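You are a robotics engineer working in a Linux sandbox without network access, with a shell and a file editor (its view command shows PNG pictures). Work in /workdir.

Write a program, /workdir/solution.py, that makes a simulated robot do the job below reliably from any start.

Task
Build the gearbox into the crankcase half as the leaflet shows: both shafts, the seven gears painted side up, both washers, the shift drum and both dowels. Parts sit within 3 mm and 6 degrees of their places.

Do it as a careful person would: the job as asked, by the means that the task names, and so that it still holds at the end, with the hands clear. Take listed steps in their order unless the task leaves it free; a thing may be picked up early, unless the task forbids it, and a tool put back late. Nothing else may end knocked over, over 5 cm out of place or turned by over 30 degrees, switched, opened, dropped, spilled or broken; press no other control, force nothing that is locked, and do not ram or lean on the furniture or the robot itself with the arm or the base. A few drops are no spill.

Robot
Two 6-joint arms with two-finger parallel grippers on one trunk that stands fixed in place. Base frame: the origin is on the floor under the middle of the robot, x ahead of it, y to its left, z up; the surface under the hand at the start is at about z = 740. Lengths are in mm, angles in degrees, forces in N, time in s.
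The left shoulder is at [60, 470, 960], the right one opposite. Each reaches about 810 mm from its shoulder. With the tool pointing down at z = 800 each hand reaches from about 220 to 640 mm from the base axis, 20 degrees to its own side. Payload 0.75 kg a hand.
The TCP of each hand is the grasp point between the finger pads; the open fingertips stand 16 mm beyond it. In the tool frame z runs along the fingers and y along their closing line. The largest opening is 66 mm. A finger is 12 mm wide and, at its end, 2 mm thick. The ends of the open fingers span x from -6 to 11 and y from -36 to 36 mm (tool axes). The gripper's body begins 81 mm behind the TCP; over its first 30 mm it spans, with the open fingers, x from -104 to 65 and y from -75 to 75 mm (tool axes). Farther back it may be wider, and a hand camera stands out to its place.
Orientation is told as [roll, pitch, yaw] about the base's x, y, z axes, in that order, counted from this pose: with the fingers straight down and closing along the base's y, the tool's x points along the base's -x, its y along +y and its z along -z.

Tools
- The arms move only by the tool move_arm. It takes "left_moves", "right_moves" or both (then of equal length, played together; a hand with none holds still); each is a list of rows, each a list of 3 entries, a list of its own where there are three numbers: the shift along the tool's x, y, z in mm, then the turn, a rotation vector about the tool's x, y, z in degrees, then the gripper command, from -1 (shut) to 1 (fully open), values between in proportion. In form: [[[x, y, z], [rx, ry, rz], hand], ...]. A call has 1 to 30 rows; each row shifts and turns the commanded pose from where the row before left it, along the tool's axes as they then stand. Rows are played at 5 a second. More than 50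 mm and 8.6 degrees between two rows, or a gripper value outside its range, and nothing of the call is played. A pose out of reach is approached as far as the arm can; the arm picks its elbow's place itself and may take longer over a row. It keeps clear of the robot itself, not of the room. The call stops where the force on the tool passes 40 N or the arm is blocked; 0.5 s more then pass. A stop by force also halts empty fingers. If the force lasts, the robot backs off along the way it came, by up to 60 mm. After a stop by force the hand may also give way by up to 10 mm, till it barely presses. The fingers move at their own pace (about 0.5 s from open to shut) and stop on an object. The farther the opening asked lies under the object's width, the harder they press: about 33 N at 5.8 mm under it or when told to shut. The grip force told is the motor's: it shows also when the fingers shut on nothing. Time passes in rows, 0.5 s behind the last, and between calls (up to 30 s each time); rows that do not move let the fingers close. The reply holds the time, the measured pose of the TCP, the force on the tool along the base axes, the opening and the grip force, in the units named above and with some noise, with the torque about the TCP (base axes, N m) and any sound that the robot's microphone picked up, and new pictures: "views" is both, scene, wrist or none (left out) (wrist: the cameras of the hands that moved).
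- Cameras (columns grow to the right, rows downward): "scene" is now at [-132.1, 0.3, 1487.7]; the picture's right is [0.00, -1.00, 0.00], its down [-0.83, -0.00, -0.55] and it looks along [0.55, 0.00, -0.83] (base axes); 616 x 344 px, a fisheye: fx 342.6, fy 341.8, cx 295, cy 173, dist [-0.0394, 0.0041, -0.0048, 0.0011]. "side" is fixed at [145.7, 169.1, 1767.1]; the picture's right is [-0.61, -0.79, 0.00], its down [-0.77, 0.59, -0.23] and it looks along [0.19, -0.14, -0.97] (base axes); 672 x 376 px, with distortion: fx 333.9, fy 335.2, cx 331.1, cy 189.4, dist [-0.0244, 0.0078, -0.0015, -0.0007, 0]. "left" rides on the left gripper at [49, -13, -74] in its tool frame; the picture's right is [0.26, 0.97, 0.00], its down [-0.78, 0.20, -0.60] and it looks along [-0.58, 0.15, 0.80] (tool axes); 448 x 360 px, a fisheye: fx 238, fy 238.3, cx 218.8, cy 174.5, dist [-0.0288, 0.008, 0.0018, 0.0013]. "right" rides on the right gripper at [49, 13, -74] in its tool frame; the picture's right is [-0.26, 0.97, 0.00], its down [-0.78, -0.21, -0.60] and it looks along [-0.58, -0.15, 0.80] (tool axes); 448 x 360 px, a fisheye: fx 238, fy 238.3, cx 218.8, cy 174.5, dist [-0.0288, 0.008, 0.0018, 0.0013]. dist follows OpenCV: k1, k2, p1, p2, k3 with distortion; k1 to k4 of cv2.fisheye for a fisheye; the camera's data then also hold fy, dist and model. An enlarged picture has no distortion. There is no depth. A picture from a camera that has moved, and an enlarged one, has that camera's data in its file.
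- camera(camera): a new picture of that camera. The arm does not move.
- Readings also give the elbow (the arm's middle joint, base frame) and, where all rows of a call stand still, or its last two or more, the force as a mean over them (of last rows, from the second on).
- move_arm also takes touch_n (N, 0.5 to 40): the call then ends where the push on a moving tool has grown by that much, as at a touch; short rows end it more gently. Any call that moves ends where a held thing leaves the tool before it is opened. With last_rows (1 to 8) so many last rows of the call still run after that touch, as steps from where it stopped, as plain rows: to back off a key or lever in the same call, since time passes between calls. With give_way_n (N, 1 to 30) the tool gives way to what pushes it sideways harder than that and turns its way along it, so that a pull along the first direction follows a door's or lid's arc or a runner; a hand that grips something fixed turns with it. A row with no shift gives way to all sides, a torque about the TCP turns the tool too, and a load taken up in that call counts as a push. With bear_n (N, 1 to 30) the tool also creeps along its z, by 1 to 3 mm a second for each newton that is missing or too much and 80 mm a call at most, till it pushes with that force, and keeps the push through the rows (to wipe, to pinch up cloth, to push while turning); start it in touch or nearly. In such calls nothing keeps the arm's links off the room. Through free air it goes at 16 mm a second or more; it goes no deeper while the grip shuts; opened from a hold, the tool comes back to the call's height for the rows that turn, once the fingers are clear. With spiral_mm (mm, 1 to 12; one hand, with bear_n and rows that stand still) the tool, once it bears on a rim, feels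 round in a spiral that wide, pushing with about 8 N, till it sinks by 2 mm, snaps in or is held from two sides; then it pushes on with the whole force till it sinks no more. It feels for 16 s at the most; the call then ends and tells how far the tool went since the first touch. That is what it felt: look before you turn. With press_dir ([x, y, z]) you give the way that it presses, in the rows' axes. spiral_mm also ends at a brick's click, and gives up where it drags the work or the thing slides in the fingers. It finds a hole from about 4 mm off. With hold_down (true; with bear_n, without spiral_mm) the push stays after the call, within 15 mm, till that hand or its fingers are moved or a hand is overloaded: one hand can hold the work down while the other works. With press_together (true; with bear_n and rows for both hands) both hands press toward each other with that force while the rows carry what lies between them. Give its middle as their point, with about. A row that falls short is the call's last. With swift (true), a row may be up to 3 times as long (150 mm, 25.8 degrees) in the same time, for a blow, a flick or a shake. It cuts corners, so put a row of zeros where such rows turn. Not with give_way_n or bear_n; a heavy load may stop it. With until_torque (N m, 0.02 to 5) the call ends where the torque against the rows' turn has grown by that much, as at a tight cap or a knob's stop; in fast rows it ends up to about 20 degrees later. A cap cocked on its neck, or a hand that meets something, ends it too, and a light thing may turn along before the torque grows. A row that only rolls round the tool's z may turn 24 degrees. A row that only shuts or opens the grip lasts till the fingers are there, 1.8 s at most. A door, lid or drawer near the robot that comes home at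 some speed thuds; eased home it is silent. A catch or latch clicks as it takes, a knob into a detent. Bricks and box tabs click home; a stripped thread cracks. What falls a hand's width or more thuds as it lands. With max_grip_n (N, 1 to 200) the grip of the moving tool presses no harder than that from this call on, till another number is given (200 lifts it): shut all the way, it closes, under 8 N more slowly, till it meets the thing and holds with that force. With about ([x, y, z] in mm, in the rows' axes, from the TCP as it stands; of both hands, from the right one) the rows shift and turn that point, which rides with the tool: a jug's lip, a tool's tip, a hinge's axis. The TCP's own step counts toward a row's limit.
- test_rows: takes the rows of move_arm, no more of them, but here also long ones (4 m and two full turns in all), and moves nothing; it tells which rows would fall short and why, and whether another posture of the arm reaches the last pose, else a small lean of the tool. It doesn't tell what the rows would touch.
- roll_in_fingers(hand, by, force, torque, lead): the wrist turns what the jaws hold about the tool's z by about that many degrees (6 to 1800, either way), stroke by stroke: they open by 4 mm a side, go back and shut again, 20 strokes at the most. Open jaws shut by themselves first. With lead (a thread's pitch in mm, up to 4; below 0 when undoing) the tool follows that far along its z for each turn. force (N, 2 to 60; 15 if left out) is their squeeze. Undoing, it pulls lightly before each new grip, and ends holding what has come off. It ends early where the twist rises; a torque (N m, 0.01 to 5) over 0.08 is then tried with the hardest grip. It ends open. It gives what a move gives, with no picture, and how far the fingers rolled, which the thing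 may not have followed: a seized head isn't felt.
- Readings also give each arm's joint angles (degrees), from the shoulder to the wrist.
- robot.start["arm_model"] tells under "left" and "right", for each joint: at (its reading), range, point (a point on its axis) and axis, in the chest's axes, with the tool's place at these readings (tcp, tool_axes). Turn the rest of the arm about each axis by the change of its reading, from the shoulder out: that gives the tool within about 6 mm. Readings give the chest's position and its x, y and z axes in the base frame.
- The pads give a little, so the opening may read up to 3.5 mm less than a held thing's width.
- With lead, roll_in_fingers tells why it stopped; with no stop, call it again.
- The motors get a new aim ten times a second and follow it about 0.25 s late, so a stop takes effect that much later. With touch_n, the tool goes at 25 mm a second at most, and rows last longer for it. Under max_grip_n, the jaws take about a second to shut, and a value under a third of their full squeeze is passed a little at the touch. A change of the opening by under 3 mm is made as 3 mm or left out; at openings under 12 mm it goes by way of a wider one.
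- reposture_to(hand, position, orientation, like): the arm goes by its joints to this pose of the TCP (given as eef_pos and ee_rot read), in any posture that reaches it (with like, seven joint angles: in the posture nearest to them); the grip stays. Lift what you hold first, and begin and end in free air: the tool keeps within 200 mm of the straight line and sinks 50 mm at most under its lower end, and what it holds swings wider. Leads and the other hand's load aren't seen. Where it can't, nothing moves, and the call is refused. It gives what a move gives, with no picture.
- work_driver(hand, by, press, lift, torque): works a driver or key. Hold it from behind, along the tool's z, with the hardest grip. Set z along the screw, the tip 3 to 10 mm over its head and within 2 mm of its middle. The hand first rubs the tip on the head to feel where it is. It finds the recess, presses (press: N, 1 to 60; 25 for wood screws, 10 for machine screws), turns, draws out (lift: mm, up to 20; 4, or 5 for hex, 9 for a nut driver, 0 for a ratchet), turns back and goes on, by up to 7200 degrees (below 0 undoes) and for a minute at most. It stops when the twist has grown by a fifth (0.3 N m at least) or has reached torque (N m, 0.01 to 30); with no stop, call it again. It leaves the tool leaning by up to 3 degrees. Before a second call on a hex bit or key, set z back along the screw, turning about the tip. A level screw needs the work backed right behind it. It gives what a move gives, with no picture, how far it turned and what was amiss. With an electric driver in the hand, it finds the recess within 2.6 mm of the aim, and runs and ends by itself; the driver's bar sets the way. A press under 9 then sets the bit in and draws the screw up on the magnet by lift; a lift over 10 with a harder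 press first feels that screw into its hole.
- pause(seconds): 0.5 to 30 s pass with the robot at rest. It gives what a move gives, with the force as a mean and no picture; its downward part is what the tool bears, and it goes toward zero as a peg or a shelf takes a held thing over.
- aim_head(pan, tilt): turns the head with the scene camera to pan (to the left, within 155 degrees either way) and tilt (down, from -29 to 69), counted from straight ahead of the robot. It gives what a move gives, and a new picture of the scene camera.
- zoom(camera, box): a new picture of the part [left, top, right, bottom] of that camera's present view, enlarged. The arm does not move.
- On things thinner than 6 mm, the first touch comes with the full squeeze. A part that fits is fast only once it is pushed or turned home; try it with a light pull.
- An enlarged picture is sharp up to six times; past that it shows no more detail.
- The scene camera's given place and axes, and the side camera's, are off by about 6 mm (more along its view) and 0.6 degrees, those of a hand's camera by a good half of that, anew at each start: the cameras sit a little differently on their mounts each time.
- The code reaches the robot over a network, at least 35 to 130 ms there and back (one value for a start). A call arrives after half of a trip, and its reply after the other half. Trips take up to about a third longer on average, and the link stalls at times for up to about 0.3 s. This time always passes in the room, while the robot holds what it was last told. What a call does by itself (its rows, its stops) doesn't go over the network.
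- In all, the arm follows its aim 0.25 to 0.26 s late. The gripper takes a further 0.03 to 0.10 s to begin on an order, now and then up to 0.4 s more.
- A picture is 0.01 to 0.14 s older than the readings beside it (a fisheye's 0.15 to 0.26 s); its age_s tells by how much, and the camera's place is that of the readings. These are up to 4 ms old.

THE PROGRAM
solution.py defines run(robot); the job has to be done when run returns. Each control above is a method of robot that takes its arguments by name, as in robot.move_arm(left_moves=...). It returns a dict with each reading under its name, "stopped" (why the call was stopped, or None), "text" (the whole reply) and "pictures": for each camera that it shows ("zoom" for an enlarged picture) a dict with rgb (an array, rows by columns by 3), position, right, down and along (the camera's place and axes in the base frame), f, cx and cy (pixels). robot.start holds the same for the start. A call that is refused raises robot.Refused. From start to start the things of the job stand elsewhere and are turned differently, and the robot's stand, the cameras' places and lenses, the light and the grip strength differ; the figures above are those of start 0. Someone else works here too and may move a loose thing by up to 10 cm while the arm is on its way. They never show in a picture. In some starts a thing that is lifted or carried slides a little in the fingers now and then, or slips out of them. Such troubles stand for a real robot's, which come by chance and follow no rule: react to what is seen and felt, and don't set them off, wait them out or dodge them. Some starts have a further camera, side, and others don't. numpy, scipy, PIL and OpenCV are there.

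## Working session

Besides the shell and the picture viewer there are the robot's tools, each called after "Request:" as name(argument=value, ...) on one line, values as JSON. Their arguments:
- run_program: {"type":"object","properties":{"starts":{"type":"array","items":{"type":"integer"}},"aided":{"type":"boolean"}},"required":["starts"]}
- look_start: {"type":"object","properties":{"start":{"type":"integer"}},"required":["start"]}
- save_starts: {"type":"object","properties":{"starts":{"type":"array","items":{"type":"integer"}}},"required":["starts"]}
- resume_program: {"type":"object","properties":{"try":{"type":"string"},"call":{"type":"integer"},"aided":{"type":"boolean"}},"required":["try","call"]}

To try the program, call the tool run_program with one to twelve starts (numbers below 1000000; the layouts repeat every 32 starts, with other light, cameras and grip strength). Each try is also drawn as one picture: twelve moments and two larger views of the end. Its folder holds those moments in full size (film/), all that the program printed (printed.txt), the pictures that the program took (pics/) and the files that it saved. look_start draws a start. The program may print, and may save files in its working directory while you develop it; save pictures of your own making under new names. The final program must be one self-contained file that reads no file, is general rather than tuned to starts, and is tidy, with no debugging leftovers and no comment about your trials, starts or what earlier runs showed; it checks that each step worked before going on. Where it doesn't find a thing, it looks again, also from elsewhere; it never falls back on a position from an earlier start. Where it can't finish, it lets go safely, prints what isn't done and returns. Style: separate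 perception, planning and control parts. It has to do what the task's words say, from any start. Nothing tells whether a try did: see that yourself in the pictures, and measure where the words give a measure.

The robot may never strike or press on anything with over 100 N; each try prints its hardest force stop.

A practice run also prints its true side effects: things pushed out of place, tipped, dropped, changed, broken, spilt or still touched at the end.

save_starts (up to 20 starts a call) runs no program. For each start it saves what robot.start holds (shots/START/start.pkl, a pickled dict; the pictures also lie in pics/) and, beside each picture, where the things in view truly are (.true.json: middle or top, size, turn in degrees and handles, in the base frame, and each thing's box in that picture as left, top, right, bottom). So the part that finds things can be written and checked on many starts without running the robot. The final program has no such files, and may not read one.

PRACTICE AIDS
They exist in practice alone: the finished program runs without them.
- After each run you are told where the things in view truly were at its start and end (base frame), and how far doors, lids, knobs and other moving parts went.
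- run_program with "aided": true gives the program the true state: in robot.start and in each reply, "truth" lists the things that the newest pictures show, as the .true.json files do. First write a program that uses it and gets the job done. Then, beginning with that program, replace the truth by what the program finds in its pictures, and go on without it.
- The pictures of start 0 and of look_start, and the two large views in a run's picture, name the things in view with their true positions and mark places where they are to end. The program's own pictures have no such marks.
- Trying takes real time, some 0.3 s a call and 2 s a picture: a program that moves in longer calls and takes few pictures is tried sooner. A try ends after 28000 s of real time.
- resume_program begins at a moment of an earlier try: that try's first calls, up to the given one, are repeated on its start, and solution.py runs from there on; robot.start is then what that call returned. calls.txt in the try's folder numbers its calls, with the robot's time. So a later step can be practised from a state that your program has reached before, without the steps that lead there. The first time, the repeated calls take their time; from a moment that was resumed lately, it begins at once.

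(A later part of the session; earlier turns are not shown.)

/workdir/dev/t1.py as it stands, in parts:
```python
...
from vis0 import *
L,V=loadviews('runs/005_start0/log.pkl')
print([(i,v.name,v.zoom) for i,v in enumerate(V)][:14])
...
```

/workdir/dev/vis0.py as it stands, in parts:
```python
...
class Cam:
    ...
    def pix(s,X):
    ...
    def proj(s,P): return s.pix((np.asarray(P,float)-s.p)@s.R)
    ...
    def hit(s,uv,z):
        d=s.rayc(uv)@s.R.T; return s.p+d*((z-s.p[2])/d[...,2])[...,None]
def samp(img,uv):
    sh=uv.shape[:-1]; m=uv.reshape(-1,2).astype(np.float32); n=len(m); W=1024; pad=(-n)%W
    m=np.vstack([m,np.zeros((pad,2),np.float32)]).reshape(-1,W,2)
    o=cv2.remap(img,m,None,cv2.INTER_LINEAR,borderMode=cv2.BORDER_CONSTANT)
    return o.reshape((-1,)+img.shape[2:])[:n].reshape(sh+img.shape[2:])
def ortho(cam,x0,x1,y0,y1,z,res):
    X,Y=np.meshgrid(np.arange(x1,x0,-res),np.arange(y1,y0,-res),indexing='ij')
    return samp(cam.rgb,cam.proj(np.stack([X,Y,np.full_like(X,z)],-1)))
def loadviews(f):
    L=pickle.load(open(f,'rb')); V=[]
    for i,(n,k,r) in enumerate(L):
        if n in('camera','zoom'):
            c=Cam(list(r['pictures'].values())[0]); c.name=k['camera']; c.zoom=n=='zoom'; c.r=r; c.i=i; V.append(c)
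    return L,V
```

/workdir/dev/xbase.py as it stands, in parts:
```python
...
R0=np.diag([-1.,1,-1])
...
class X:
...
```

View /workdir/view/a.png

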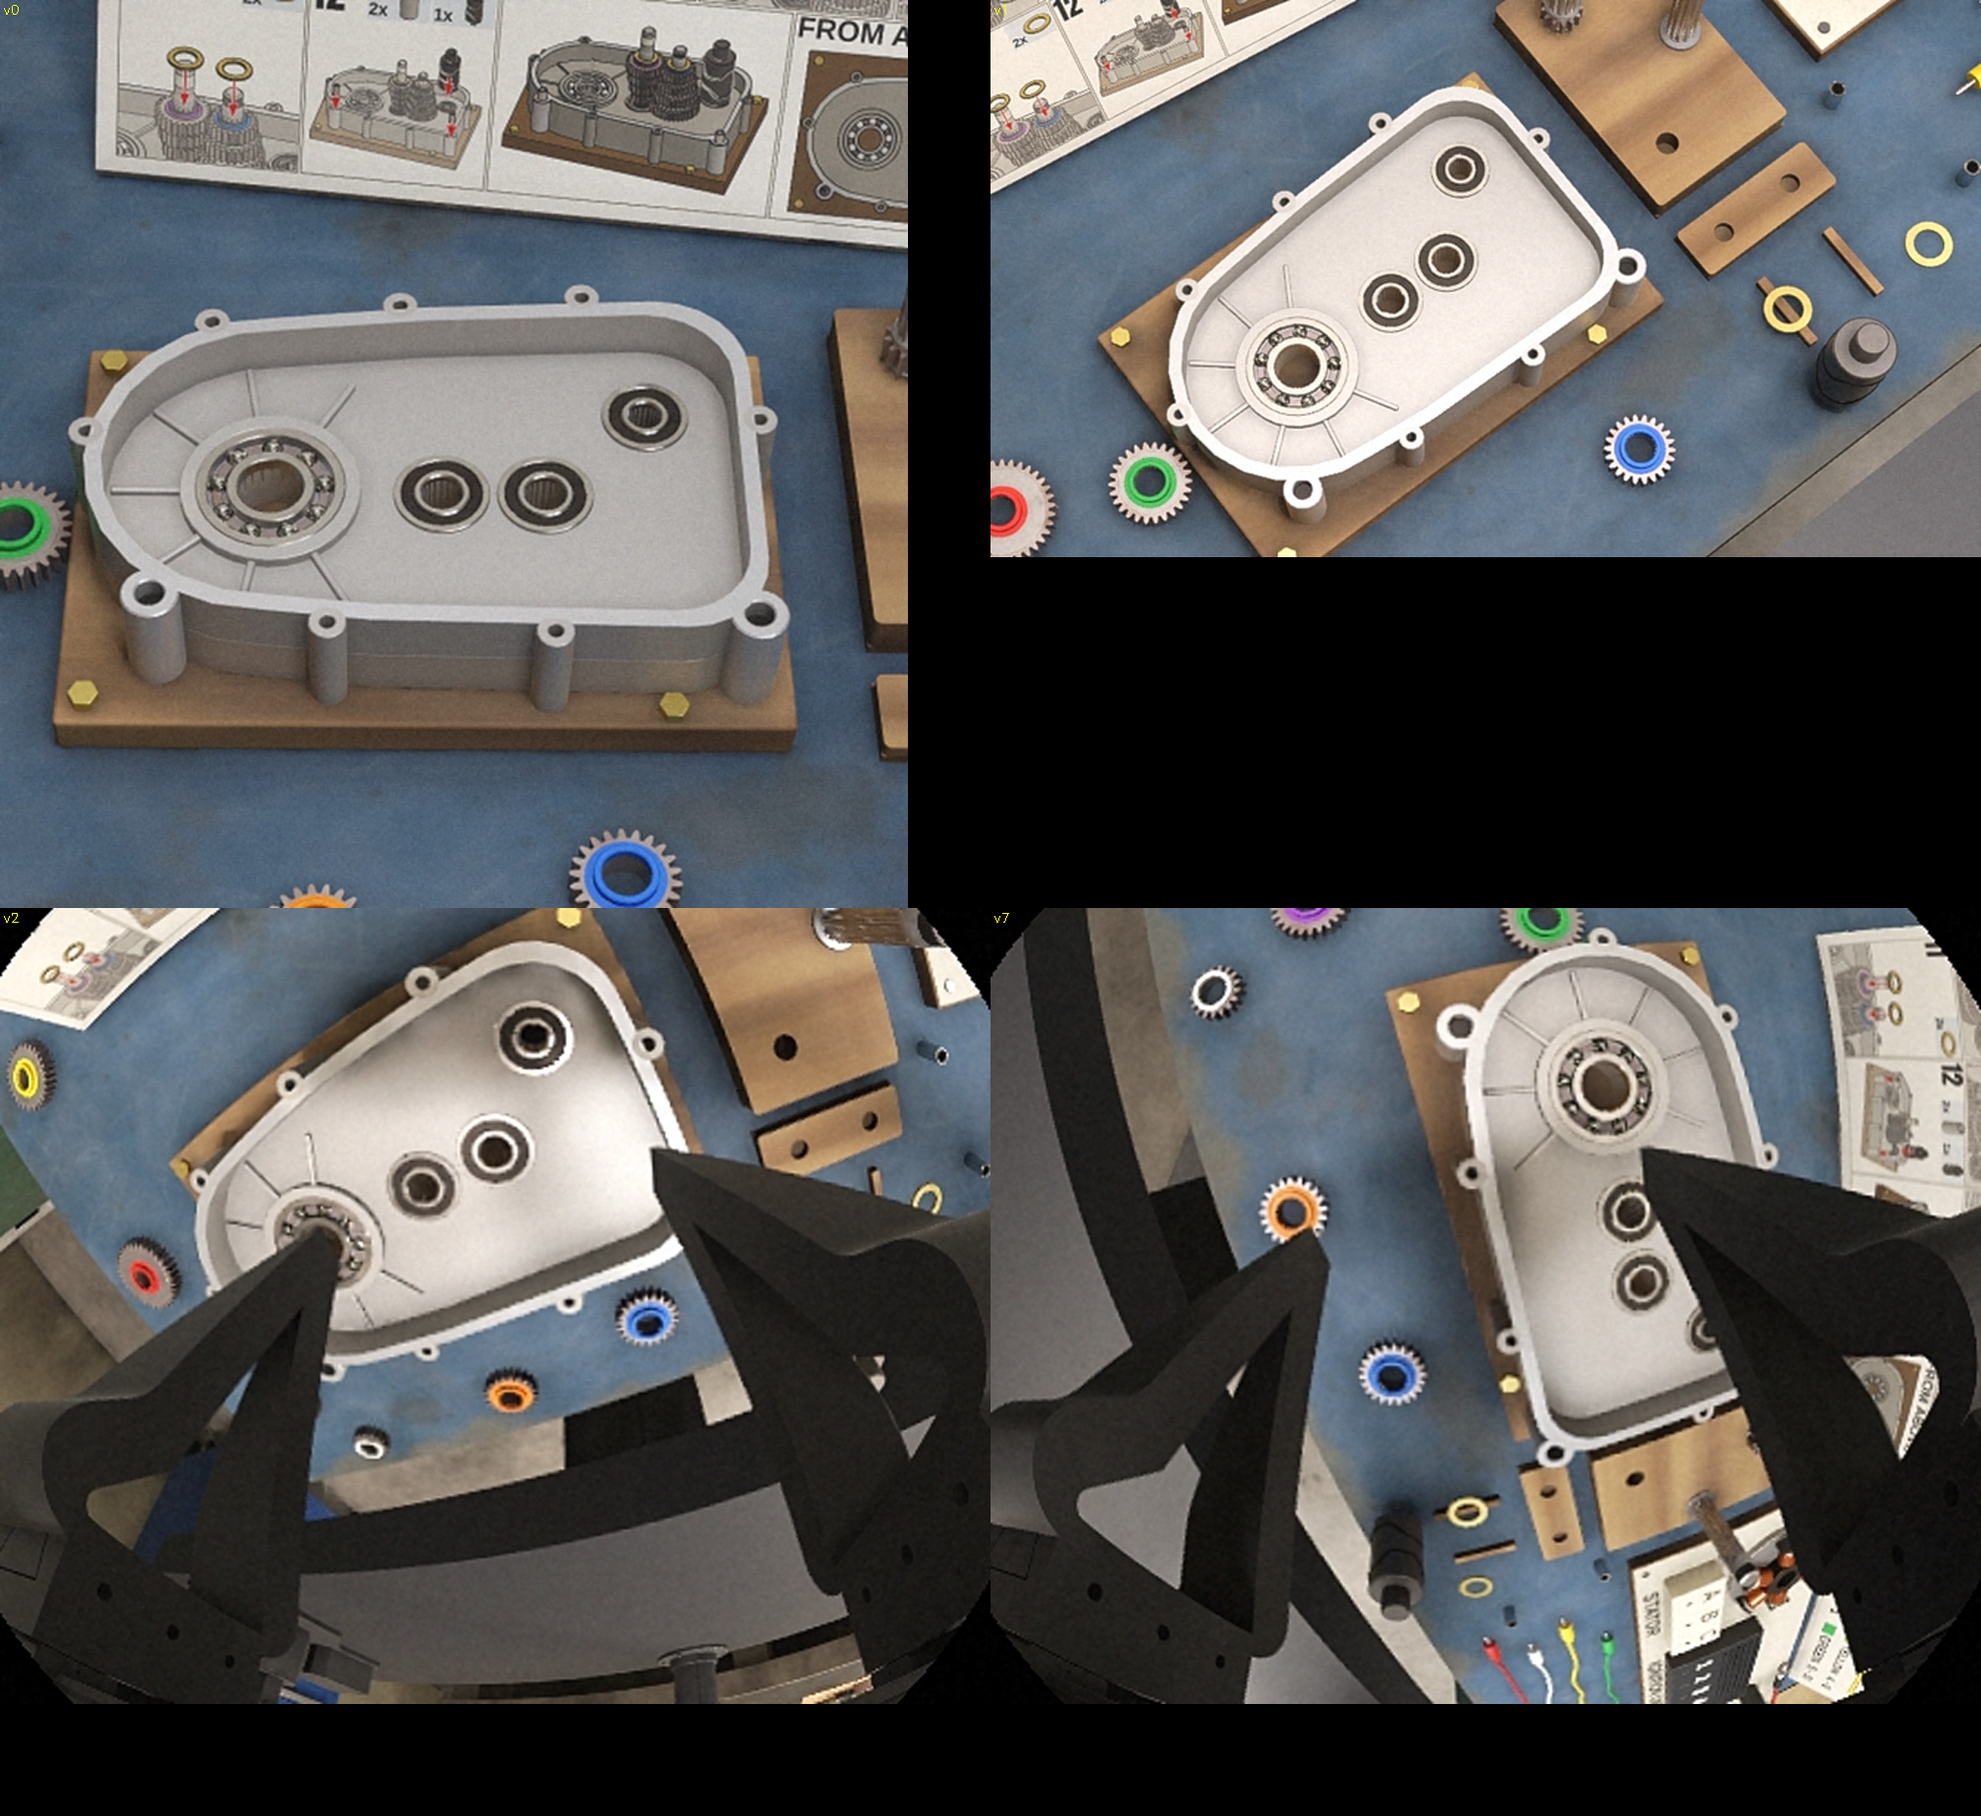

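```bash
cd /workdir; cat > dev/t2.py <<'E'
import sys; sys.path.insert(0,'dev')
from vis0 import *
from scipy.optimize import least_squares
L,V=loadviews('runs/005_start0/log.pkl')
obs={0:(1.5,0,0,dict(A=(86,438),B=(216,327),C=(407,309),D=(591,302),E=(773,427),dR=(774,626),f2=(565,641),f1=(333,632),dL=(152,602),main=(452,502),cnt=(555,502),drum=(656,423),big=(275,490),hexFL=(85,705),hexFR=(687,716),hexBL=(116,367),blue=(636,890))),
1:(1.5,1008,0,dict(A=(1199,421),B=(1208,295),C=(1306,205),D=(1405,126),E=(1566,140),dR=(1656,270),f2=(1560,359),f1=(1436,444),dL=(1325,498),main=(1415,305),cnt=(1472,265),drum=(1486,173),big=(1319,372),hexFR=(1626,340),hexBL=(1140,343),blue=(1669,455),green=(1170,490),red=(1022,518),rackhole=(1697,146),w2=(1963,248),w1=(1819,314),dh1=(1754,236),dh2=(1822,186))),
2:(2.25,0,924,dict(B=(204,1198),C=(295,1104),D=(429,999),E=(660,1062),f2=(579,1325),f1=(435,1375),main=(430,1208),cnt=(502,1171),drum=(544,1055),blue=(659,1346),orange=(520,1420),white=(376,1472),red=(145,1300),yellow=(24,1098),rackhole=(799,1066),dh1=(813,1168),dh2=(885,1140))),
7:(2.25,1008,924,dict(A=(1628,955),B=(1759,1035),C=(1799,1175),E=(1734,1438),dR=(1581,1479),f2=(1537,1365),f1=(1497,1194),dL=(1484,1044),main=(1659,1234),cnt=(1671,1305),big=(1634,1104),hexFL=(1433,1020),hexBL=(1720,972),hexFR=(1537,1408),blue=(1417,1401),orange=(1316,1234),white=(1236,1008),rackhole=(1664,1504),w2=(1501,1615),w1=(1494,1537)))}
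known=dict(blue=[269,-80,755],green=[419,149,755],red=[456,224,755],orange=[247,27,755],white=[239,162,755],yellow=[637,203,755],w1=[282,-200,749],w2=[264,-293,742])
names=sorted({n for o in obs.values() for n in o[3]})
uv={(i,n):(np.array(p)-[o[1],o[2]]+0.5)/o[0]-0.5 for i,o in obs.items() for n,p in o[3].items()}
P0=np.array([known.get(n) or V[[i for i in obs if n in obs[i][3]][0]].hit(uv[[i for i in obs if n in obs[i][3]][0],n],780) for n in names],float)
def res(x):
    P=x[24:].reshape(-1,3); r=[]
    for k,i in enumerate(obs):
        v=V[i]; v.p=v.p0+x[6*k:6*k+3]; v.R=Rot.from_rotvec(np.radians(x[6*k+3:6*k+6])).as_matrix()@v.R0
        for n in obs[i][3]: r+=list((v.proj(P[names.index(n)])-uv[i,n])/0.5)
        r+=list(x[6*k:6*k+3]/20)
    for n,p in known.items(): r+=list((P[names.index(n)]-p)/0.3)
    return np.array(r)
s=least_squares(res,np.r_[np.zeros(24),P0.ravel()],loss='soft_l1')
print(np.sqrt(np.mean(res(s.x)**2))); print(np.round(s.x[:24].reshape(4,6),2))
for n,p in zip(names,s.x[24:].reshape(-1,3)): print(n,np.round(p,1))
cv2.imwrite('view/o1.png',ortho(V[1],320,520,-150,140,800,0.25)[:,:,::-1])
pickle.dump({i:(V[i].p,V[i].R) for i in obs},open('dev/boot.pkl','wb'))
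E
python3 dev/t2.py
```

```text
0.5362067129564587
[[ -5.71   0.41  19.73  -0.26  -0.07   0.32]
 [ -6.02 -13.2    1.68   0.07  -0.34   0.1 ]
 [ -0.04   3.     1.9   -1.17  -0.81  -2.2 ]
 [  0.3    4.13   0.58  -1.21  -0.9   -1.99]]
A [426.7 116.7 803.8]
B [482.2  72.1 802. ]
C [4.904e+02 2.000e-01 8.036e+02]
D [495.3 -70.  803. ]
E [ 434.9 -134.5  803.1]
big [414.7  48.3 789. ]
blue [269.  -80.1 754.9]
cnt [415.  -54.8 782.6]
dL [353.3  88.  804.9]
dR [ 346.6 -127.7  802.8]
dh1 [ 340.3 -200.   750.6]
dh2 [ 340.  -249.9  751. ]
drum [453.1 -94.3 782.1]
f1 [341.6  24.8 804.4]
f2 [338.9 -55.2 804. ]
green [419.1 149.2 755. ]
hexBL [496.1 114.8 761.8]
hexFL [336.7 114.  764.1]
hexFR [ 333.9 -100.5  764. ]
main [415.  -16.6 782.5]
orange [247.1  27.  754.9]
rackhole [ 399.8 -204.8  761.1]
red [456.  223.8 755. ]
w1 [ 282.1 -200.   749. ]
w2 [ 263.9 -293.1  742.1]
white [238.9 162.  755.1]
yellow [636.9 203.  755. ]
```

View /workdir/view/o1.png

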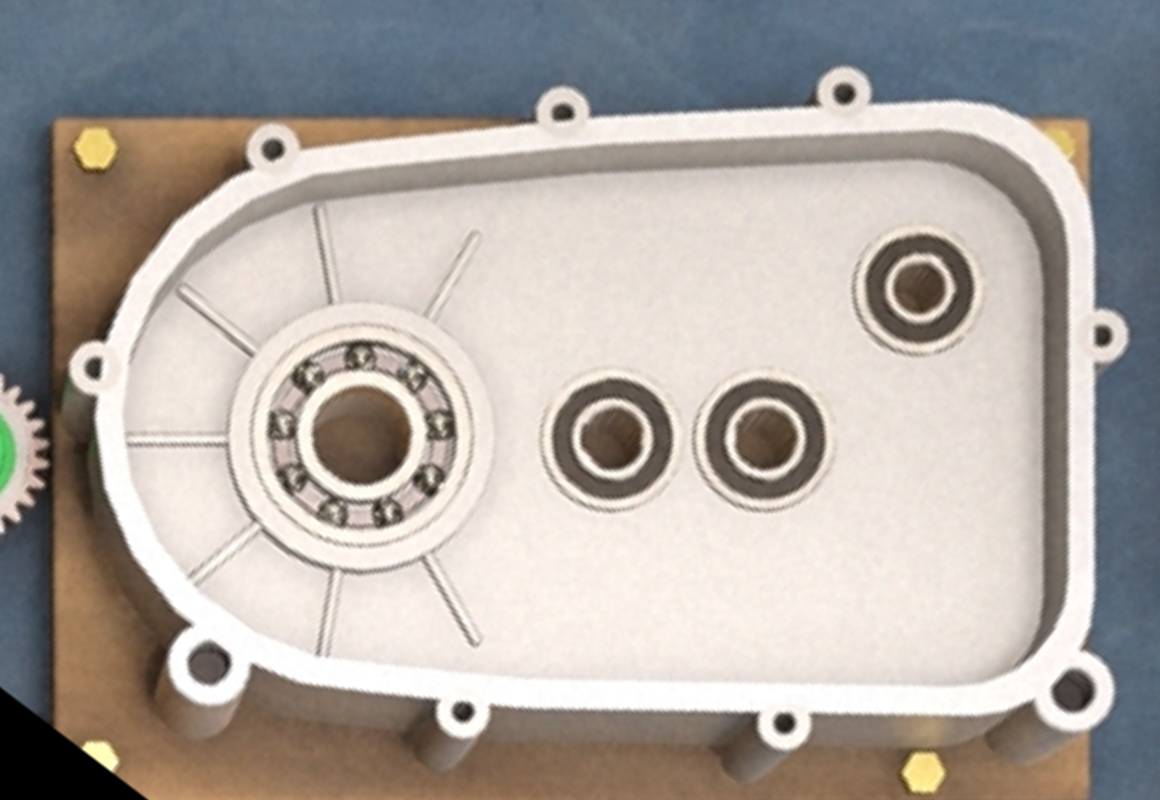

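```bash
cd /workdir; cat > dev/ba.py <<'E'
import sys; sys.path.insert(0,'dev')
from vis0 import *
from scipy.ndimage import gaussian_filter1d
import scipy.sparse as sp, scipy.sparse.linalg as spl
def finger_mask(cam):
    if cam.name not in('left','right'): return np.zeros(cam.gray.shape,np.uint8)
    g=cv2.GaussianBlur(cam.rgb,(0,0),1).astype(int); d=((g.max(2)<72)&(g.max(2)-g.min(2)<14)).astype(np.uint8)
    k=9 if not cam.zoom else 29
    o=cv2.morphologyEx(d,cv2.MORPH_OPEN,cv2.getStructuringElement(cv2.MORPH_ELLIPSE,(k,k)))
    return cv2.dilate(o,cv2.getStructuringElement(cv2.MORPH_ELLIPSE,(k+6,k+6)))
def normals(cam,P,T,B):
    uv=cam.proj(P); t=cam.proj(P+T*0.1)-uv; b=cam.proj(P+B*0.1)-uv
    n=np.stack([-t[:,1],t[:,0]],1); n/=np.linalg.norm(n,axis=1,keepdims=True)+1e-12
    n*=np.sign((n*b).sum(1))[:,None]
    return uv,n
def valid(cam,P,uv,m=4):
    h,w=cam.gray.shape; X=(P-cam.p)@cam.R
    ok=(uv[:,0]>m)&(uv[:,0]<w-m-1)&(uv[:,1]>m)&(uv[:,1]<h-m-1)&(X[:,2]>0.3*np.linalg.norm(X,axis=1))
    if not hasattr(cam,'mask'): cam.mask=finger_mask(cam)
    ok[ok]=cam.mask[uv[ok,1].astype(int),uv[ok,0].astype(int)]==0
    return ok
def measure(cam,uv,n,L,minc=6):
    s=np.arange(-L-1,L+1.01,0.5); t=np.stack([-n[:,1],n[:,0]],1)
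    pr=sum(samp(cam.gray,uv[:,None]+n[:,None]*s[None,:,None]+t[:,None]*k) for k in(-1,0,1))/3
    g=gaussian_filter1d(pr,1.2,axis=1,order=1)*2
    pk=(g[:,1:-1]>g[:,:-2])&(g[:,1:-1]>=g[:,2:]); sc=np.where(pk,np.minimum(g[:,1:-1],25)*np.exp(-0.5*(s[1:-1]/L*1.2)**2),0); i=sc.argmax(1)+1; r=np.arange(len(uv))
    a,b,c=g[r,i-1],g[r,i],g[r,i+1]
    off=s[i]+0.25*(a-c)/np.minimum(a-2*b+c,-1e-6)
    return off,(sc.max(1)>0)&(b>minc)&(np.abs(off)<=L)
def jac(cam,P,n):
    uv=cam.proj(P); G=np.stack([((cam.proj(P+e*0.05)-uv)*n).sum(1)/0.05 for e in np.eye(3)],1)
    return G,np.hstack([-G,-np.cross(P-cam.p,G)*np.pi/180])
def upd(cam,d): cam.p=cam.p+d[:3]; cam.R=Rot.from_rotvec(np.radians(d[3:6])).as_matrix()@cam.R
def track(cams,P,T,B,Ls=(8,6,4,3,2,2)):
    for L in Ls:
        J=[];R=[]
        for cam in cams:
            z=max(1,cam.f[0]/330)
            uv,n=normals(cam,P,T,B); ok=valid(cam,P,uv)
            if ok.sum()<3: continue
            off,g=measure(cam,uv[ok],n[ok],L*z); J.append(jac(cam,P[ok][g],n[ok][g])[1]/z); R.append(off[g]/z)
        if not J: return 0,0
        J=np.vstack(J);R=np.concatenate(R); d=np.zeros(6)
        for it in range(6):
            w=1/(1+((R-J@d)/(L*0.3 if it>1 else L*0.6))**2)**2
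            d=np.linalg.solve(J.T@(J*w[:,None])+np.diag([.02]*3+[.05]*3),J.T@(w*R))
        for cam in cams: upd(cam,d)
    e=R-J@d
    return int((np.abs(e)<0.7).sum()),len(e)
def coarse(cam,P,T,B,top=4):
    g=cv2.GaussianBlur(cam.gray,(0,0),1.5); gx=cv2.Sobel(g,5,1,0)/8; gy=cv2.Sobel(g,5,0,1)/8; m=np.hypot(gx,gy)
    G=np.dstack([gx,gy])/(m+6)[...,None]
    if not hasattr(cam,'mask'): cam.mask=finger_mask(cam)
    G[cam.mask>0]=0
    uv,n=normals(cam,P,T,B); X=(P-cam.p)@cam.R
    gr=np.array([[a,b,c] for a in np.arange(-7,7.1,.7) for b in np.arange(-7,7.1,.7) for c in np.arange(-6,6.1,2)])
    Rs=Rot.from_rotvec(np.radians(gr)).as_matrix()
    S=(samp(G,cam.pix(np.einsum('nj,kji->kni',X,Rs)))*n).sum(2); S=(np.maximum(S,0)**2).sum(1)
    out=[]
    for k in np.argsort(-S):
        if all(np.abs(gr[k]-gr[j])[:2].max()>1.5 for j in out): out.append(k)
        if len(out)==top: break
    return [cam.R@Rs[k] for k in out]
def draw(cam,P,sc=2):
    im=cv2.resize(cam.rgb[:,:,::-1],None,fx=sc,fy=sc,interpolation=cv2.INTER_CUBIC); uv=cam.proj(P); ok=valid(cam,P,uv)
    for u in (uv[ok]+0.5)*sc-0.5: cv2.circle(im,tuple(np.round(u*16).astype(int)),12,(0,0,255),-1,cv2.LINE_AA,4)
    return im
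E
cat > dev/t3.py <<'E'
import sys; sys.path.insert(0,'dev')
from ba import *
# parameters
par=dict(zb=782.4,zr=804.,so=13.7,si=9.3,sod=13.,sid=8.3,lo=6.5,lh=2.9,do=10.,dh=5.3,zbig=788.5,rbig=12.5,zrack=762,rrack=6.4,zd=751,rd=5.5,zl=804,zdw=804)
for n,p in dict(A=(426.7,116.7),B=(482.2,72.1),C=(490.4,.2),D=(495.3,-70),E=(434.9,-134.5),big=(414.7,48.3),cnt=(415,-54.8),dL=(353.3,88),dR=(346.6,-127.7),dh1=(340,-200),dh2=(340,-250),drum=(453.1,-94.3),f1=(341.6,24.8),f2=(338.9,-55.2),main=(415,-16.6),rack=(400,-205)).items(): par[n+'x'],par[n+'y']=p
GE=dict(blue=[269,-80],green=[419,149],red=[456,224],orange=[247,27],white=[239,162],yellow=[637,203],purple=[302,195])
for n,p in GE.items(): par[n+'x'],par[n+'y']=p
par['zg']=755;par['rg']=8
px=[(97,385),(105,350),(130,290),(160,240),(215,190),(265,162),(330,144),(560,121),(845,103),(950,100),(1000,108),(1050,140),(1082,185),(1094,235),(1096,320),(1094,600),(1085,650),(1040,695),(1000,710),(950,716),(785,713),(465,700),(300,683),(240,660),(180,622),(135,565),(108,500),(97,430)]
poly=np.array([(520-v*.25,140-u*.25) for u,v in px])
d=np.r_[0,np.cumsum(np.linalg.norm(np.diff(np.vstack([poly,poly[:1]]),axis=0),axis=1))]; s=np.arange(0,d[-1],4.)
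rim=np.stack([np.interp(s,d,np.r_[poly[:,k],poly[0,k]]) for k in(0,1)],1)
rim=gaussian_filter1d(rim,1,axis=0,mode='wrap'); tn=np.roll(rim,-1,0)-np.roll(rim,1,0); tn/=np.linalg.norm(tn,axis=1)[:,None]
inw=np.stack([tn[:,1],-tn[:,0]],1); inw*=np.sign(((np.array([415,-10])-rim)*inw).sum(1))[:,None]
lugs='A B C D E f1 f2 dL dR'.split()
free=np.array([min(np.hypot(p[0]-par[n+'x'],p[1]-par[n+'y'])-(10 if n[0]=='d' else 6.5) for n in lugs)>2.5 for p in rim])
for i in range(len(rim)):
    par[f'ri{i}']=6.8
    if free[i]: par[f'ro{i}']=0.
keys=list(par); IX={k:i for i,k in enumerate(keys)}; x=np.array([par[k] for k in keys],float)
rows=[] # (base, {key:vec}, T, B, tag)
def circ(n,z,r,pol,N,arc=None):
    for a in np.arange(N)*2*np.pi/N:
        u=np.array([np.cos(a),np.sin(a),0])
        if arc is not None and u[:2]@arc<-0.35: continue
        rows.append((np.zeros(3),{n+'x':[1,0,0],n+'y':[0,1,0],z:[0,0,1],r:u},[-u[1],u[0],0],u*pol,n+':'+r))
for n in('main','cnt'): circ(n,'zb','so',1,32); circ(n,'zb','si',-1,24)
circ('drum','zb','sod',1,32); circ('drum','zb','sid',-1,24); circ('big','zbig','rbig',1,24)
for n in lugs:
    k=np.argmin(np.hypot(rim[:,0]-par[n+'x'],rim[:,1]-par[n+'y'])); o=-inw[k]
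    if n[0]=='d': circ(n,'zdw','do',-1,24,o); circ(n,'zdw','dh',1,16)
    else: circ(n,'zl','lo',-1,16,o); circ(n,'zl','lh',1,10)
circ('rack','zrack','rrack',1,16); circ('dh1','zd','rd',1,12); circ('dh2','zd','rd',1,12)
for n in GE: circ(n,'zg','rg',1,16)
for i in range(len(rim)):
    u=np.r_[inw[i],0]
    if free[i]: rows.append((np.r_[rim[i],0],{f'ro{i}':u,'zr':[0,0,1]},np.r_[tn[i],0],u,'ro'))
    rows.append((np.r_[rim[i],0],{f'ri{i}':u,'zr':[0,0,1]},np.r_[tn[i],0],-u,'ri'))
A=np.zeros((len(rows),3,len(x)))
for j,r in enumerate(rows):
    for k,v in r[1].items(): A[j,:,IX[k]]+=v
base=np.array([r[0] for r in rows]);T=np.array([r[2] for r in rows],float);B=np.array([r[3] for r in rows],float);tag=np.array([r[4] for r in rows])
P=base+A@x
groups=[];boot=pickle.load(open('dev/boot.pkl','rb'))
for f in('005_start0','005_start32'):
    L,V=loadviews(f'runs/{f}/log.pkl')
    for i,v in enumerate(V):
        v.run=f
        if not v.zoom:
            use=(tag!='ri')
            best=None
            for R in coarse(v,P[use][::2],T[use][::2],B[use][::2]):
                v.p=v.p0.copy();v.R=R; sc=track([v],P[use],T[use],B[use])
                if best is None or sc[0]>best[0][0]: best=(sc,v.p,v.R)
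            v.p,v.R=best[1:]; dR=v.R@v.R0.T; lastv=v
            print(f,v.i,v.name,best[0],np.round(v.p-v.p0,1),np.round(np.degrees(Rot.from_matrix(dR).as_rotvec()),2))
            groups.append([v])
        elif v.name in('left','right'):
            v.p=v.p0+lastv.p-lastv.p0; v.R=dR@v.R0; groups[-1].append(v)
pickle.dump((groups,keys,x,A,base,T,B,tag,rim,inw),open('dev/ba0.pkl','wb'))
cv2.imwrite('view/a.png',np.vstack([np.hstack([draw(groups[k+j][0],P,1.4) for j in(0,1,2)]) for k in(0,22,47)]))
E
time python3 dev/t3.py | awk 'NR%2==1'
```

```text
005_start0 8 right (275, 488) [-1.8  4.4  3.3] [-1.55 -1.42 -2.36]
005_start0 23 right (215, 335) [0.1 4.8 0.2] [-2.32 -3.1  -2.74]
005_start0 37 right (272, 432) [-3.8  8.2  2.7] [-1.56 -2.99 -3.03]
005_start0 47 right (223, 342) [-2.3  5.9  2.5] [-0.4  -2.25 -2.51]
005_start0 53 right (317, 523) [-2.3  5.   4.6] [-1.18 -1.53 -2.3 ]
005_start0 59 right (353, 579) [-1.9  6.5  4.9] [ 0.19 -1.2  -0.82]
005_start0 65 right (231, 387) [-2.7  6.   3.6] [-1.35 -1.76 -2.58]
005_start0 71 right (310, 511) [-1.4  5.7  4.2] [-0.86  0.38 -0.42]
005_start0 77 right (309, 496) [-2.7  6.4 -0.1] [-0.8  -2.76 -2.12]
005_start0 83 right (323, 459) [-3.3  4.8  0.7] [-0.98 -0.85 -1.22]
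005_start0 89 right (329, 494) [-5.7  7.2  0.3] [-0.92 -0.01 -0.55]
005_start0 96 left (346, 451) [-1.  -5.2  3.5] [-0.73  1.78  1.59]
005_start0 110 left (261, 403) [-3.9  0.8 -1.3] [-1.26  1.18  2.76]
005_start0 124 left (301, 443) [ 6.7 -2.8  4. ] [-1.67  2.42  2.79]
005_start0 134 left (246, 345) [-4.3 -1.6 -1.4] [-1.34  1.26  2.71]
005_start0 140 left (186, 295) [ 1.4  3.4 -2. ] [-1.36  2.27  1.74]
005_start0 146 left (340, 487) [ 1.3 -5.7  2.7] [-1.31  1.64  2.63]
005_start0 152 left (294, 432) [-7.6 -2.7  0.7] [-1.14  0.74  2.53]
005_start0 158 left (325, 467) [ 6.9 -0.7  2.8] [-1.24  2.15  2.34]
005_start0 164 left (296, 449) [7.6 1.3 2.3] [-1.53  2.12  2.27]
005_start0 170 left (255, 363) [-5.8 -5.2  2. ] [-1.08  0.88  2.58]
005_start0 176 left (318, 476) [ 5.4  4.9 -2.2] [-1.6   2.26  2.  ]
005_start32 8 right (273, 488) [-2.2  2.1  3.1] [-2.04 -2.2  -2.16]
005_start32 23 right (202, 322) [ 1.8  2.3 -1.2] [-1.84 -3.17 -2.61]
005_start32 37 right (283, 462) [-4.5  7.4  1.2] [-2.17 -2.84 -2.77]
005_start32 47 right (201, 338) [2.3 4.8 1.4] [-0.2  -1.46 -1.88]
005_start32 53 right (302, 513) [-4.3  3.9  3.7] [-1.9  -1.97 -2.14]
005_start32 59 right (319, 566) [-2.2  4.9  2.4] [-0.31 -1.48 -0.9 ]
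005_start32 65 right (234, 404) [-3.9  4.1  2.7] [-1.84 -2.49 -2.3 ]
005_start32 71 right (306, 512) [-2.   4.9  2.4] [-1.49  0.06 -0.45]
005_start32 77 right (296, 481) [-2.1  5.9 -0.2] [-1.36 -2.13 -1.83]
005_start32 83 right (314, 476) [-1.4  3.4 -0.4] [-0.56 -1.   -0.79]
005_start32 89 right (325, 492) [-3.7  6.3 -0.1] [-0.64  0.    0.14]
005_start32 96 left (314, 420) [ 1.5 -5.   1.6] [-0.32  1.91  1.47]
005_start32 110 left (269, 411) [-5.4 -3.6 -2.4] [-1.04  0.85  2.85]
005_start32 124 left (295, 429) [ 7.8 -1.6  2.8] [-1.4   2.4   2.71]
005_start32 134 left (230, 324) [-2.4 -4.8 -1.6] [-1.04  1.24  2.56]
005_start32 140 left (174, 272) [-1.5 -1.5 -2.5] [-1.3   1.87  1.79]
005_start32 146 left (328, 466) [ 4.7 -3.9  2.1] [-1.21  2.19  2.47]
005_start32 152 left (302, 444) [-5.7 -6.2  0.4] [-0.79  0.73  2.46]
005_start32 158 left (331, 465) [5.9 2.5 0.7] [-1.47  2.44  2.1 ]
005_start32 164 left (284, 448) [ 5.8  4.5 -0.4] [-1.89  2.32  1.98]
005_start32 170 left (260, 364) [-4.  -7.2  0.7] [-0.63  0.91  2.5 ]
005_start32 176 left (304, 424) [ 1.5  2.7 -4.7] [-2.03  1.86  2.02]
real	0m28.847s
user	0m27.200s
sys	0m2.615s
```

View /workdir/view/a.png

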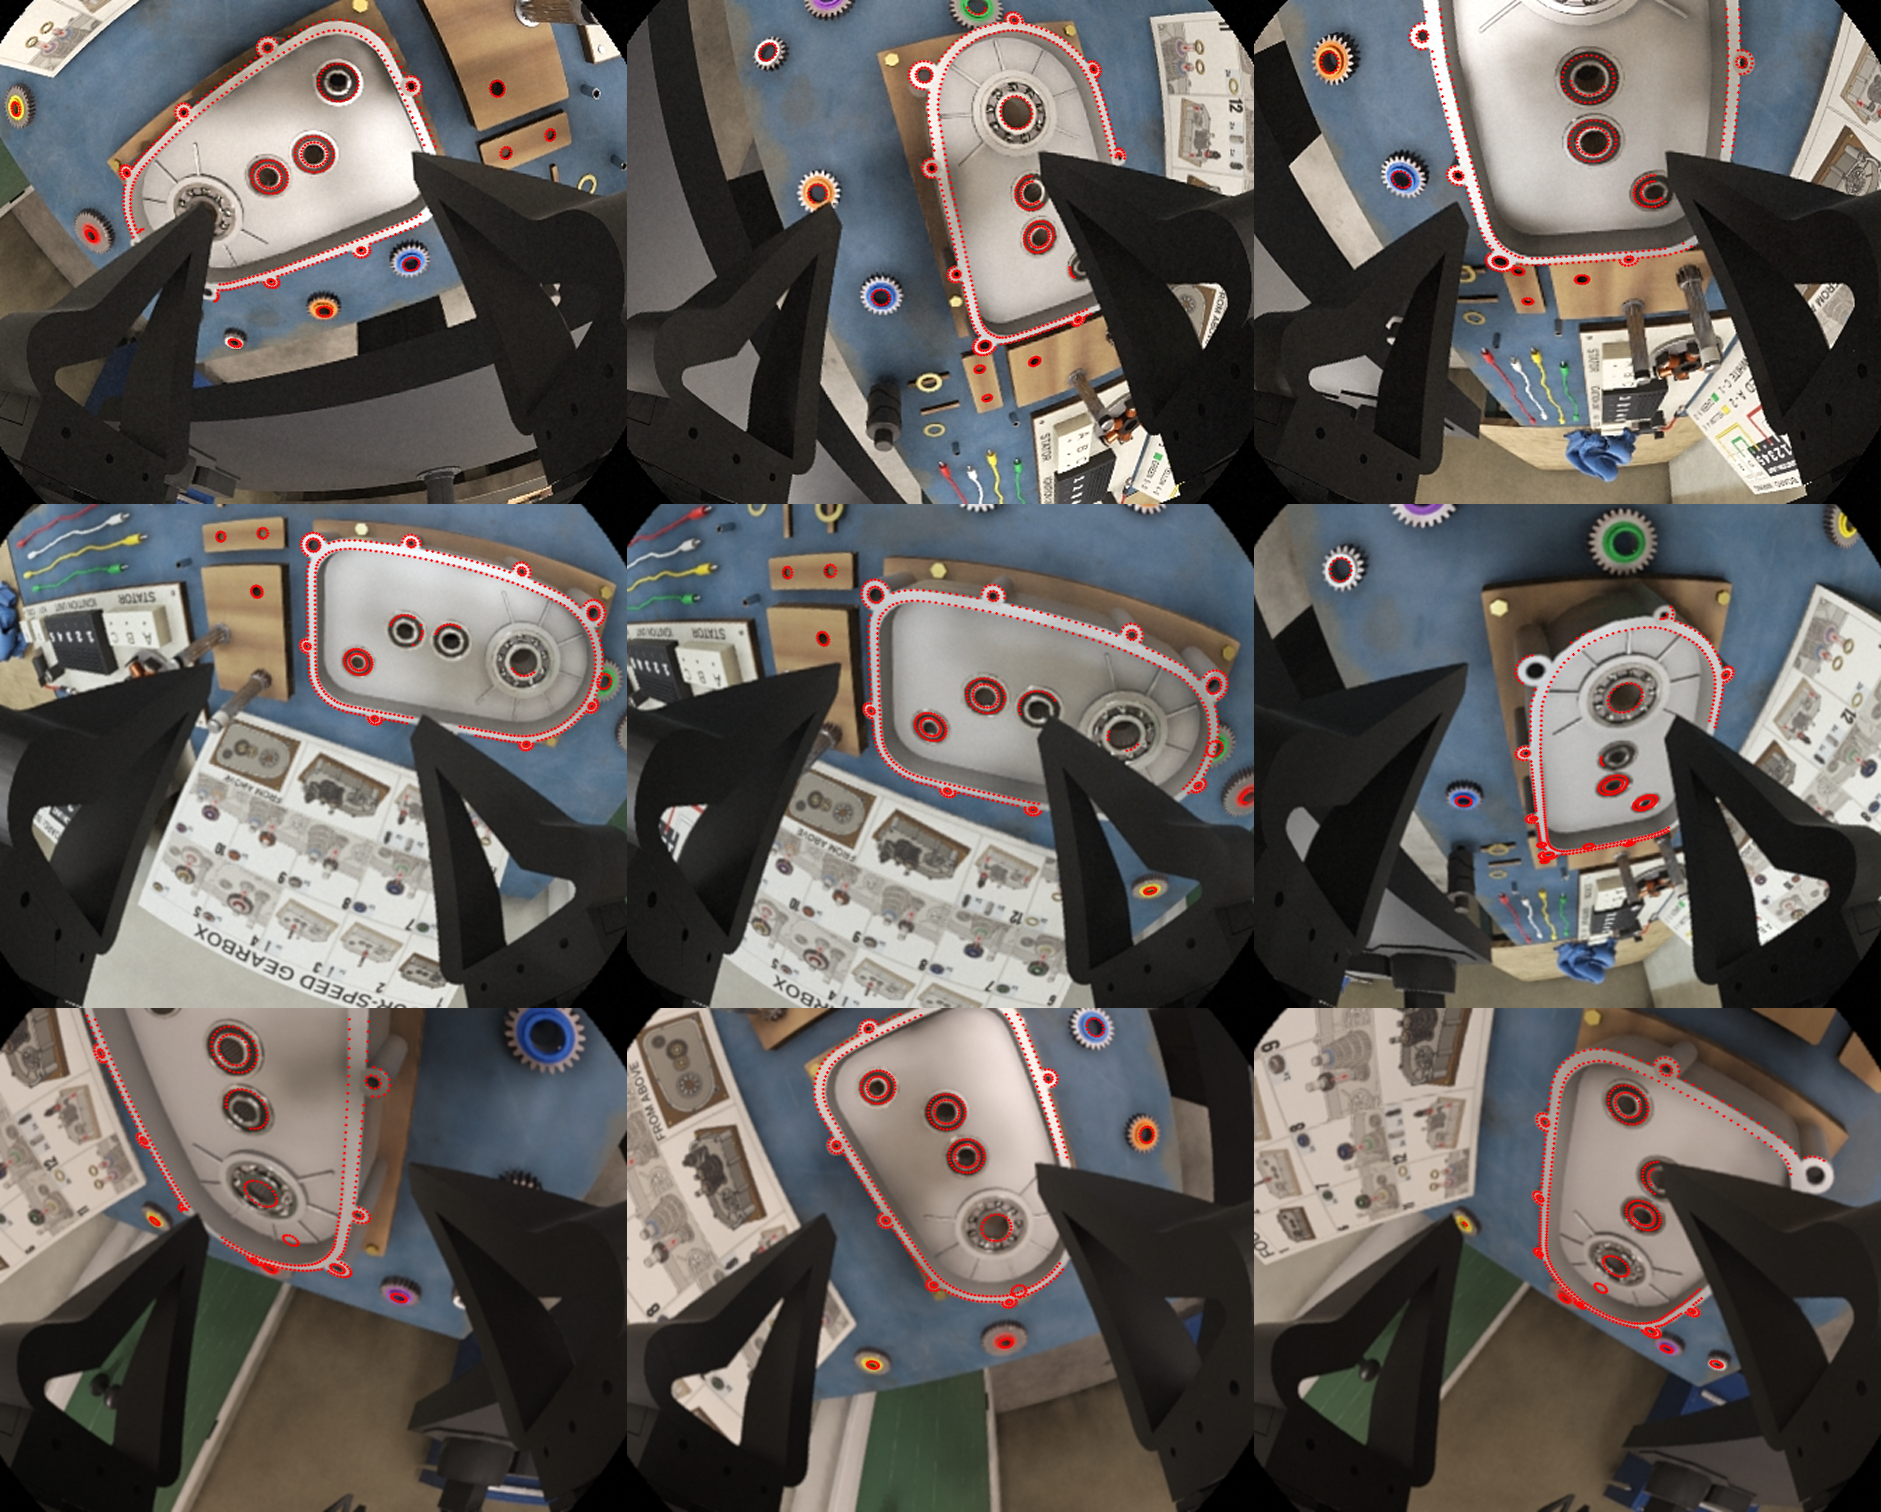

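```bash
cd /workdir; cat > dev/t4.py <<'E'
import sys; sys.path.insert(0,'dev')
from ba import *
groups,keys,x,A,base,T,B,tag,rim,inw=pickle.load(open('dev/ba0.pkl','rb'))
IX={k:i for i,k in enumerate(keys)}; x0=x.copy(); nx=len(x)
sig=np.array([0.3 if any(k.startswith(g) for g in('blue','green','red','orange','white','yellow','purple')) or k=='zg' else 3 for k in keys])
for k in('rackx','racky','dh1x','dh1y','dh2x','dh2y'): sig[IX[k]]=0.2
bias={}
for L in(3,2.5,2,1.5,1.2,1.2,1,1):
    P=base+A@x; n_=nx+6*len(groups)+8; H=np.zeros((n_,n_)); g=np.zeros(n_); st=[]; E=[];TG=[]
    for gi,cams in enumerate(groups):
        for cam in cams:
            z=max(1,cam.f[0]/400); bi=(cam.run=='005_start32')*4+(cam.name=='left')*2+cam.zoom; b=bias.get(bi,0)
            uv,n=normals(cam,P,T,B); ok=valid(cam,P,uv); idx=np.where(ok)[0]
            if len(idx)<3: continue
            off,good=measure(cam,uv[idx],n[idx],L*z); idx=idx[good]; r=off[good]+b
            G,Jc=jac(cam,P[idx],n[idx]); Jm=np.einsum('ni,nik->nk',G,A[idx])
            J=np.hstack([Jm,Jc,-np.ones((len(idx),1))]); cols=np.r_[np.arange(nx),nx+6*gi+np.arange(6),nx+6*len(groups)+bi]
            w=1/(1+(r/(0.4*L*z))**2)**2/(0.5*z)**2*0.3
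            H[np.ix_(cols,cols)]+=J.T@(J*w[:,None]); g[cols]+=J.T@(w*r); E.append(r/z); TG.append(tag[idx])
    H[np.arange(nx),np.arange(nx)]+=1/sig**2; g[:nx]+=(x0-x)/sig**2; H[np.arange(nx,n_),np.arange(nx,n_)]+=1e-3
    d=np.linalg.solve(H,g); x=x+d[:nx]
    for gi,cams in enumerate(groups):
        for cam in cams: upd(cam,d[nx+6*gi:nx+6*gi+6])
    for bi in range(8): bias[bi]=bias.get(bi,0)+d[nx+6*len(groups)+bi]
    E=np.concatenate(E); print(L,len(E),np.median(np.abs(E)))
TG=np.concatenate(TG)
print({k:round(v,2) for k,v in bias.items()})
print({k:round(float(v),2) for k,v in zip(keys,x) if not(k[:2] in('ri','ro') and k[2:].isdigit())})
print({str(t):(int((TG==t).sum()),round(float(np.median(np.abs(E[TG==t]))),2)) for t in np.unique(TG)})
pickle.dump((groups,keys,x,A,base,T,B,tag,rim,inw),open('dev/ba1.pkl','wb'))
P=base+A@x
cv2.imwrite('view/a.png',np.vstack([np.hstack([draw(groups[k][j],P,1.4) for k,j in kk]) for kk in(((0,3),(1,1),(1,2)),((2,2),(22,1),(23,2)))]))
E
time python3 dev/t4.py
```

```text
3 63056 0.5763939879834652
2.5 65055 0.21861251770821744
2 65183 0.17897739449564543
1.5 64944 0.16742077077507994
1.2 64716 0.15584441607353605
1.2 64699 0.1515940469337253
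1 63914 0.15241979301067293
1 63883 0.1501587939578124
{0: np.float64(0.2), 1: np.float64(0.31), 2: np.float64(0.28), 3: np.float64(0.3), 4: np.float64(0.33), 5: np.float64(0.41), 6: np.float64(0.19), 7: np.float64(0.24)}
{'zb': 781.69, 'zr': 802.26, 'so': 15.43, 'si': 10.29, 'sod': 13.93, 'sid': 8.71, 'lo': 6.34, 'lh': 2.69, 'do': 10.04, 'dh': 5.32, 'zbig': 784.93, 'rbig': 12.67, 'zrack': 760.22, 'rrack': 6.58, 'zd': 750.35, 'rd': 5.67, 'zl': 802.04, 'zdw': 801.72, 'Ax': 427.28, 'Ay': 116.12, 'Bx': 481.4, 'By': 71.9, 'Cx': 490.48, 'Cy': -0.24, 'Dx': 495.29, 'Dy': -70.3, 'Ex': 435.22, 'Ey': -134.45, 'bigx': 415.3, 'bigy': 47.87, 'cntx': 415.27, 'cnty': -55.06, 'dLx': 354.1, 'dLy': 87.84, 'dRx': 347.06, 'dRy': -127.37, 'dh1x': 340.05, 'dh1y': -200.1, 'dh2x': 340.06, 'dh2y': -250.06, 'drumx': 453.3, 'drumy': -94.31, 'f1x': 342.02, 'f1y': 24.79, 'f2x': 339.08, 'f2y': -55.26, 'mainx': 415.26, 'mainy': -16.26, 'rackx': 400.15, 'racky': -205.08, 'bluex': 269.11, 'bluey': -80.34, 'greenx': 419.52, 'greeny': 148.85, 'redx': 456.33, 'redy': 224.12, 'orangex': 247.14, 'orangey': 27.27, 'whitex': 238.65, 'whitey': 162.09, 'yellowx': 637.11, 'yellowy': 202.88, 'purplex': 301.9, 'purpley': 194.98, 'zg': 755.13, 'rg': 8.8}
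{'A:lh': (618, 0.19), 'A:lo': (686, 0.17), 'B:lh': (828, 0.17), 'B:lo': (808, 0.12), 'C:lh': (890, 0.2), 'C:lo': (882, 0.16), 'D:lh': (841, 0.14), 'D:lo': (798, 0.13), 'E:lh': (765, 0.19), 'E:lo': (702, 0.19), 'big:rbig': (1895, 0.18), 'blue:rg': (764, 0.2), 'cnt:si': (2150, 0.24), 'cnt:so': (3233, 0.18), 'dL:dh': (1122, 0.2), 'dL:do': (1046, 0.2), 'dR:dh': (741, 0.24), 'dR:do': (712, 0.17), 'dh1:rd': (371, 0.19), 'dh2:rd': (409, 0.15), 'drum:sid': (1946, 0.21), 'drum:sod': (2725, 0.23), 'f1:lh': (941, 0.16), 'f1:lo': (918, 0.15), 'f2:lh': (743, 0.19), 'f2:lo': (663, 0.16), 'green:rg': (475, 0.2), 'main:si': (2205, 0.23), 'main:so': (3649, 0.19), 'orange:rg': (846, 0.18), 'purple:rg': (373, 0.21), 'rack:rrack': (784, 0.13), 'red:rg': (847, 0.18), 'ri': (14434, 0.1), 'ro': (11052, 0.11), 'white:rg': (397, 0.3), 'yellow:rg': (624, 0.33)}
real	0m12.364s
user	0m22.275s
sys	0m1.021s
```

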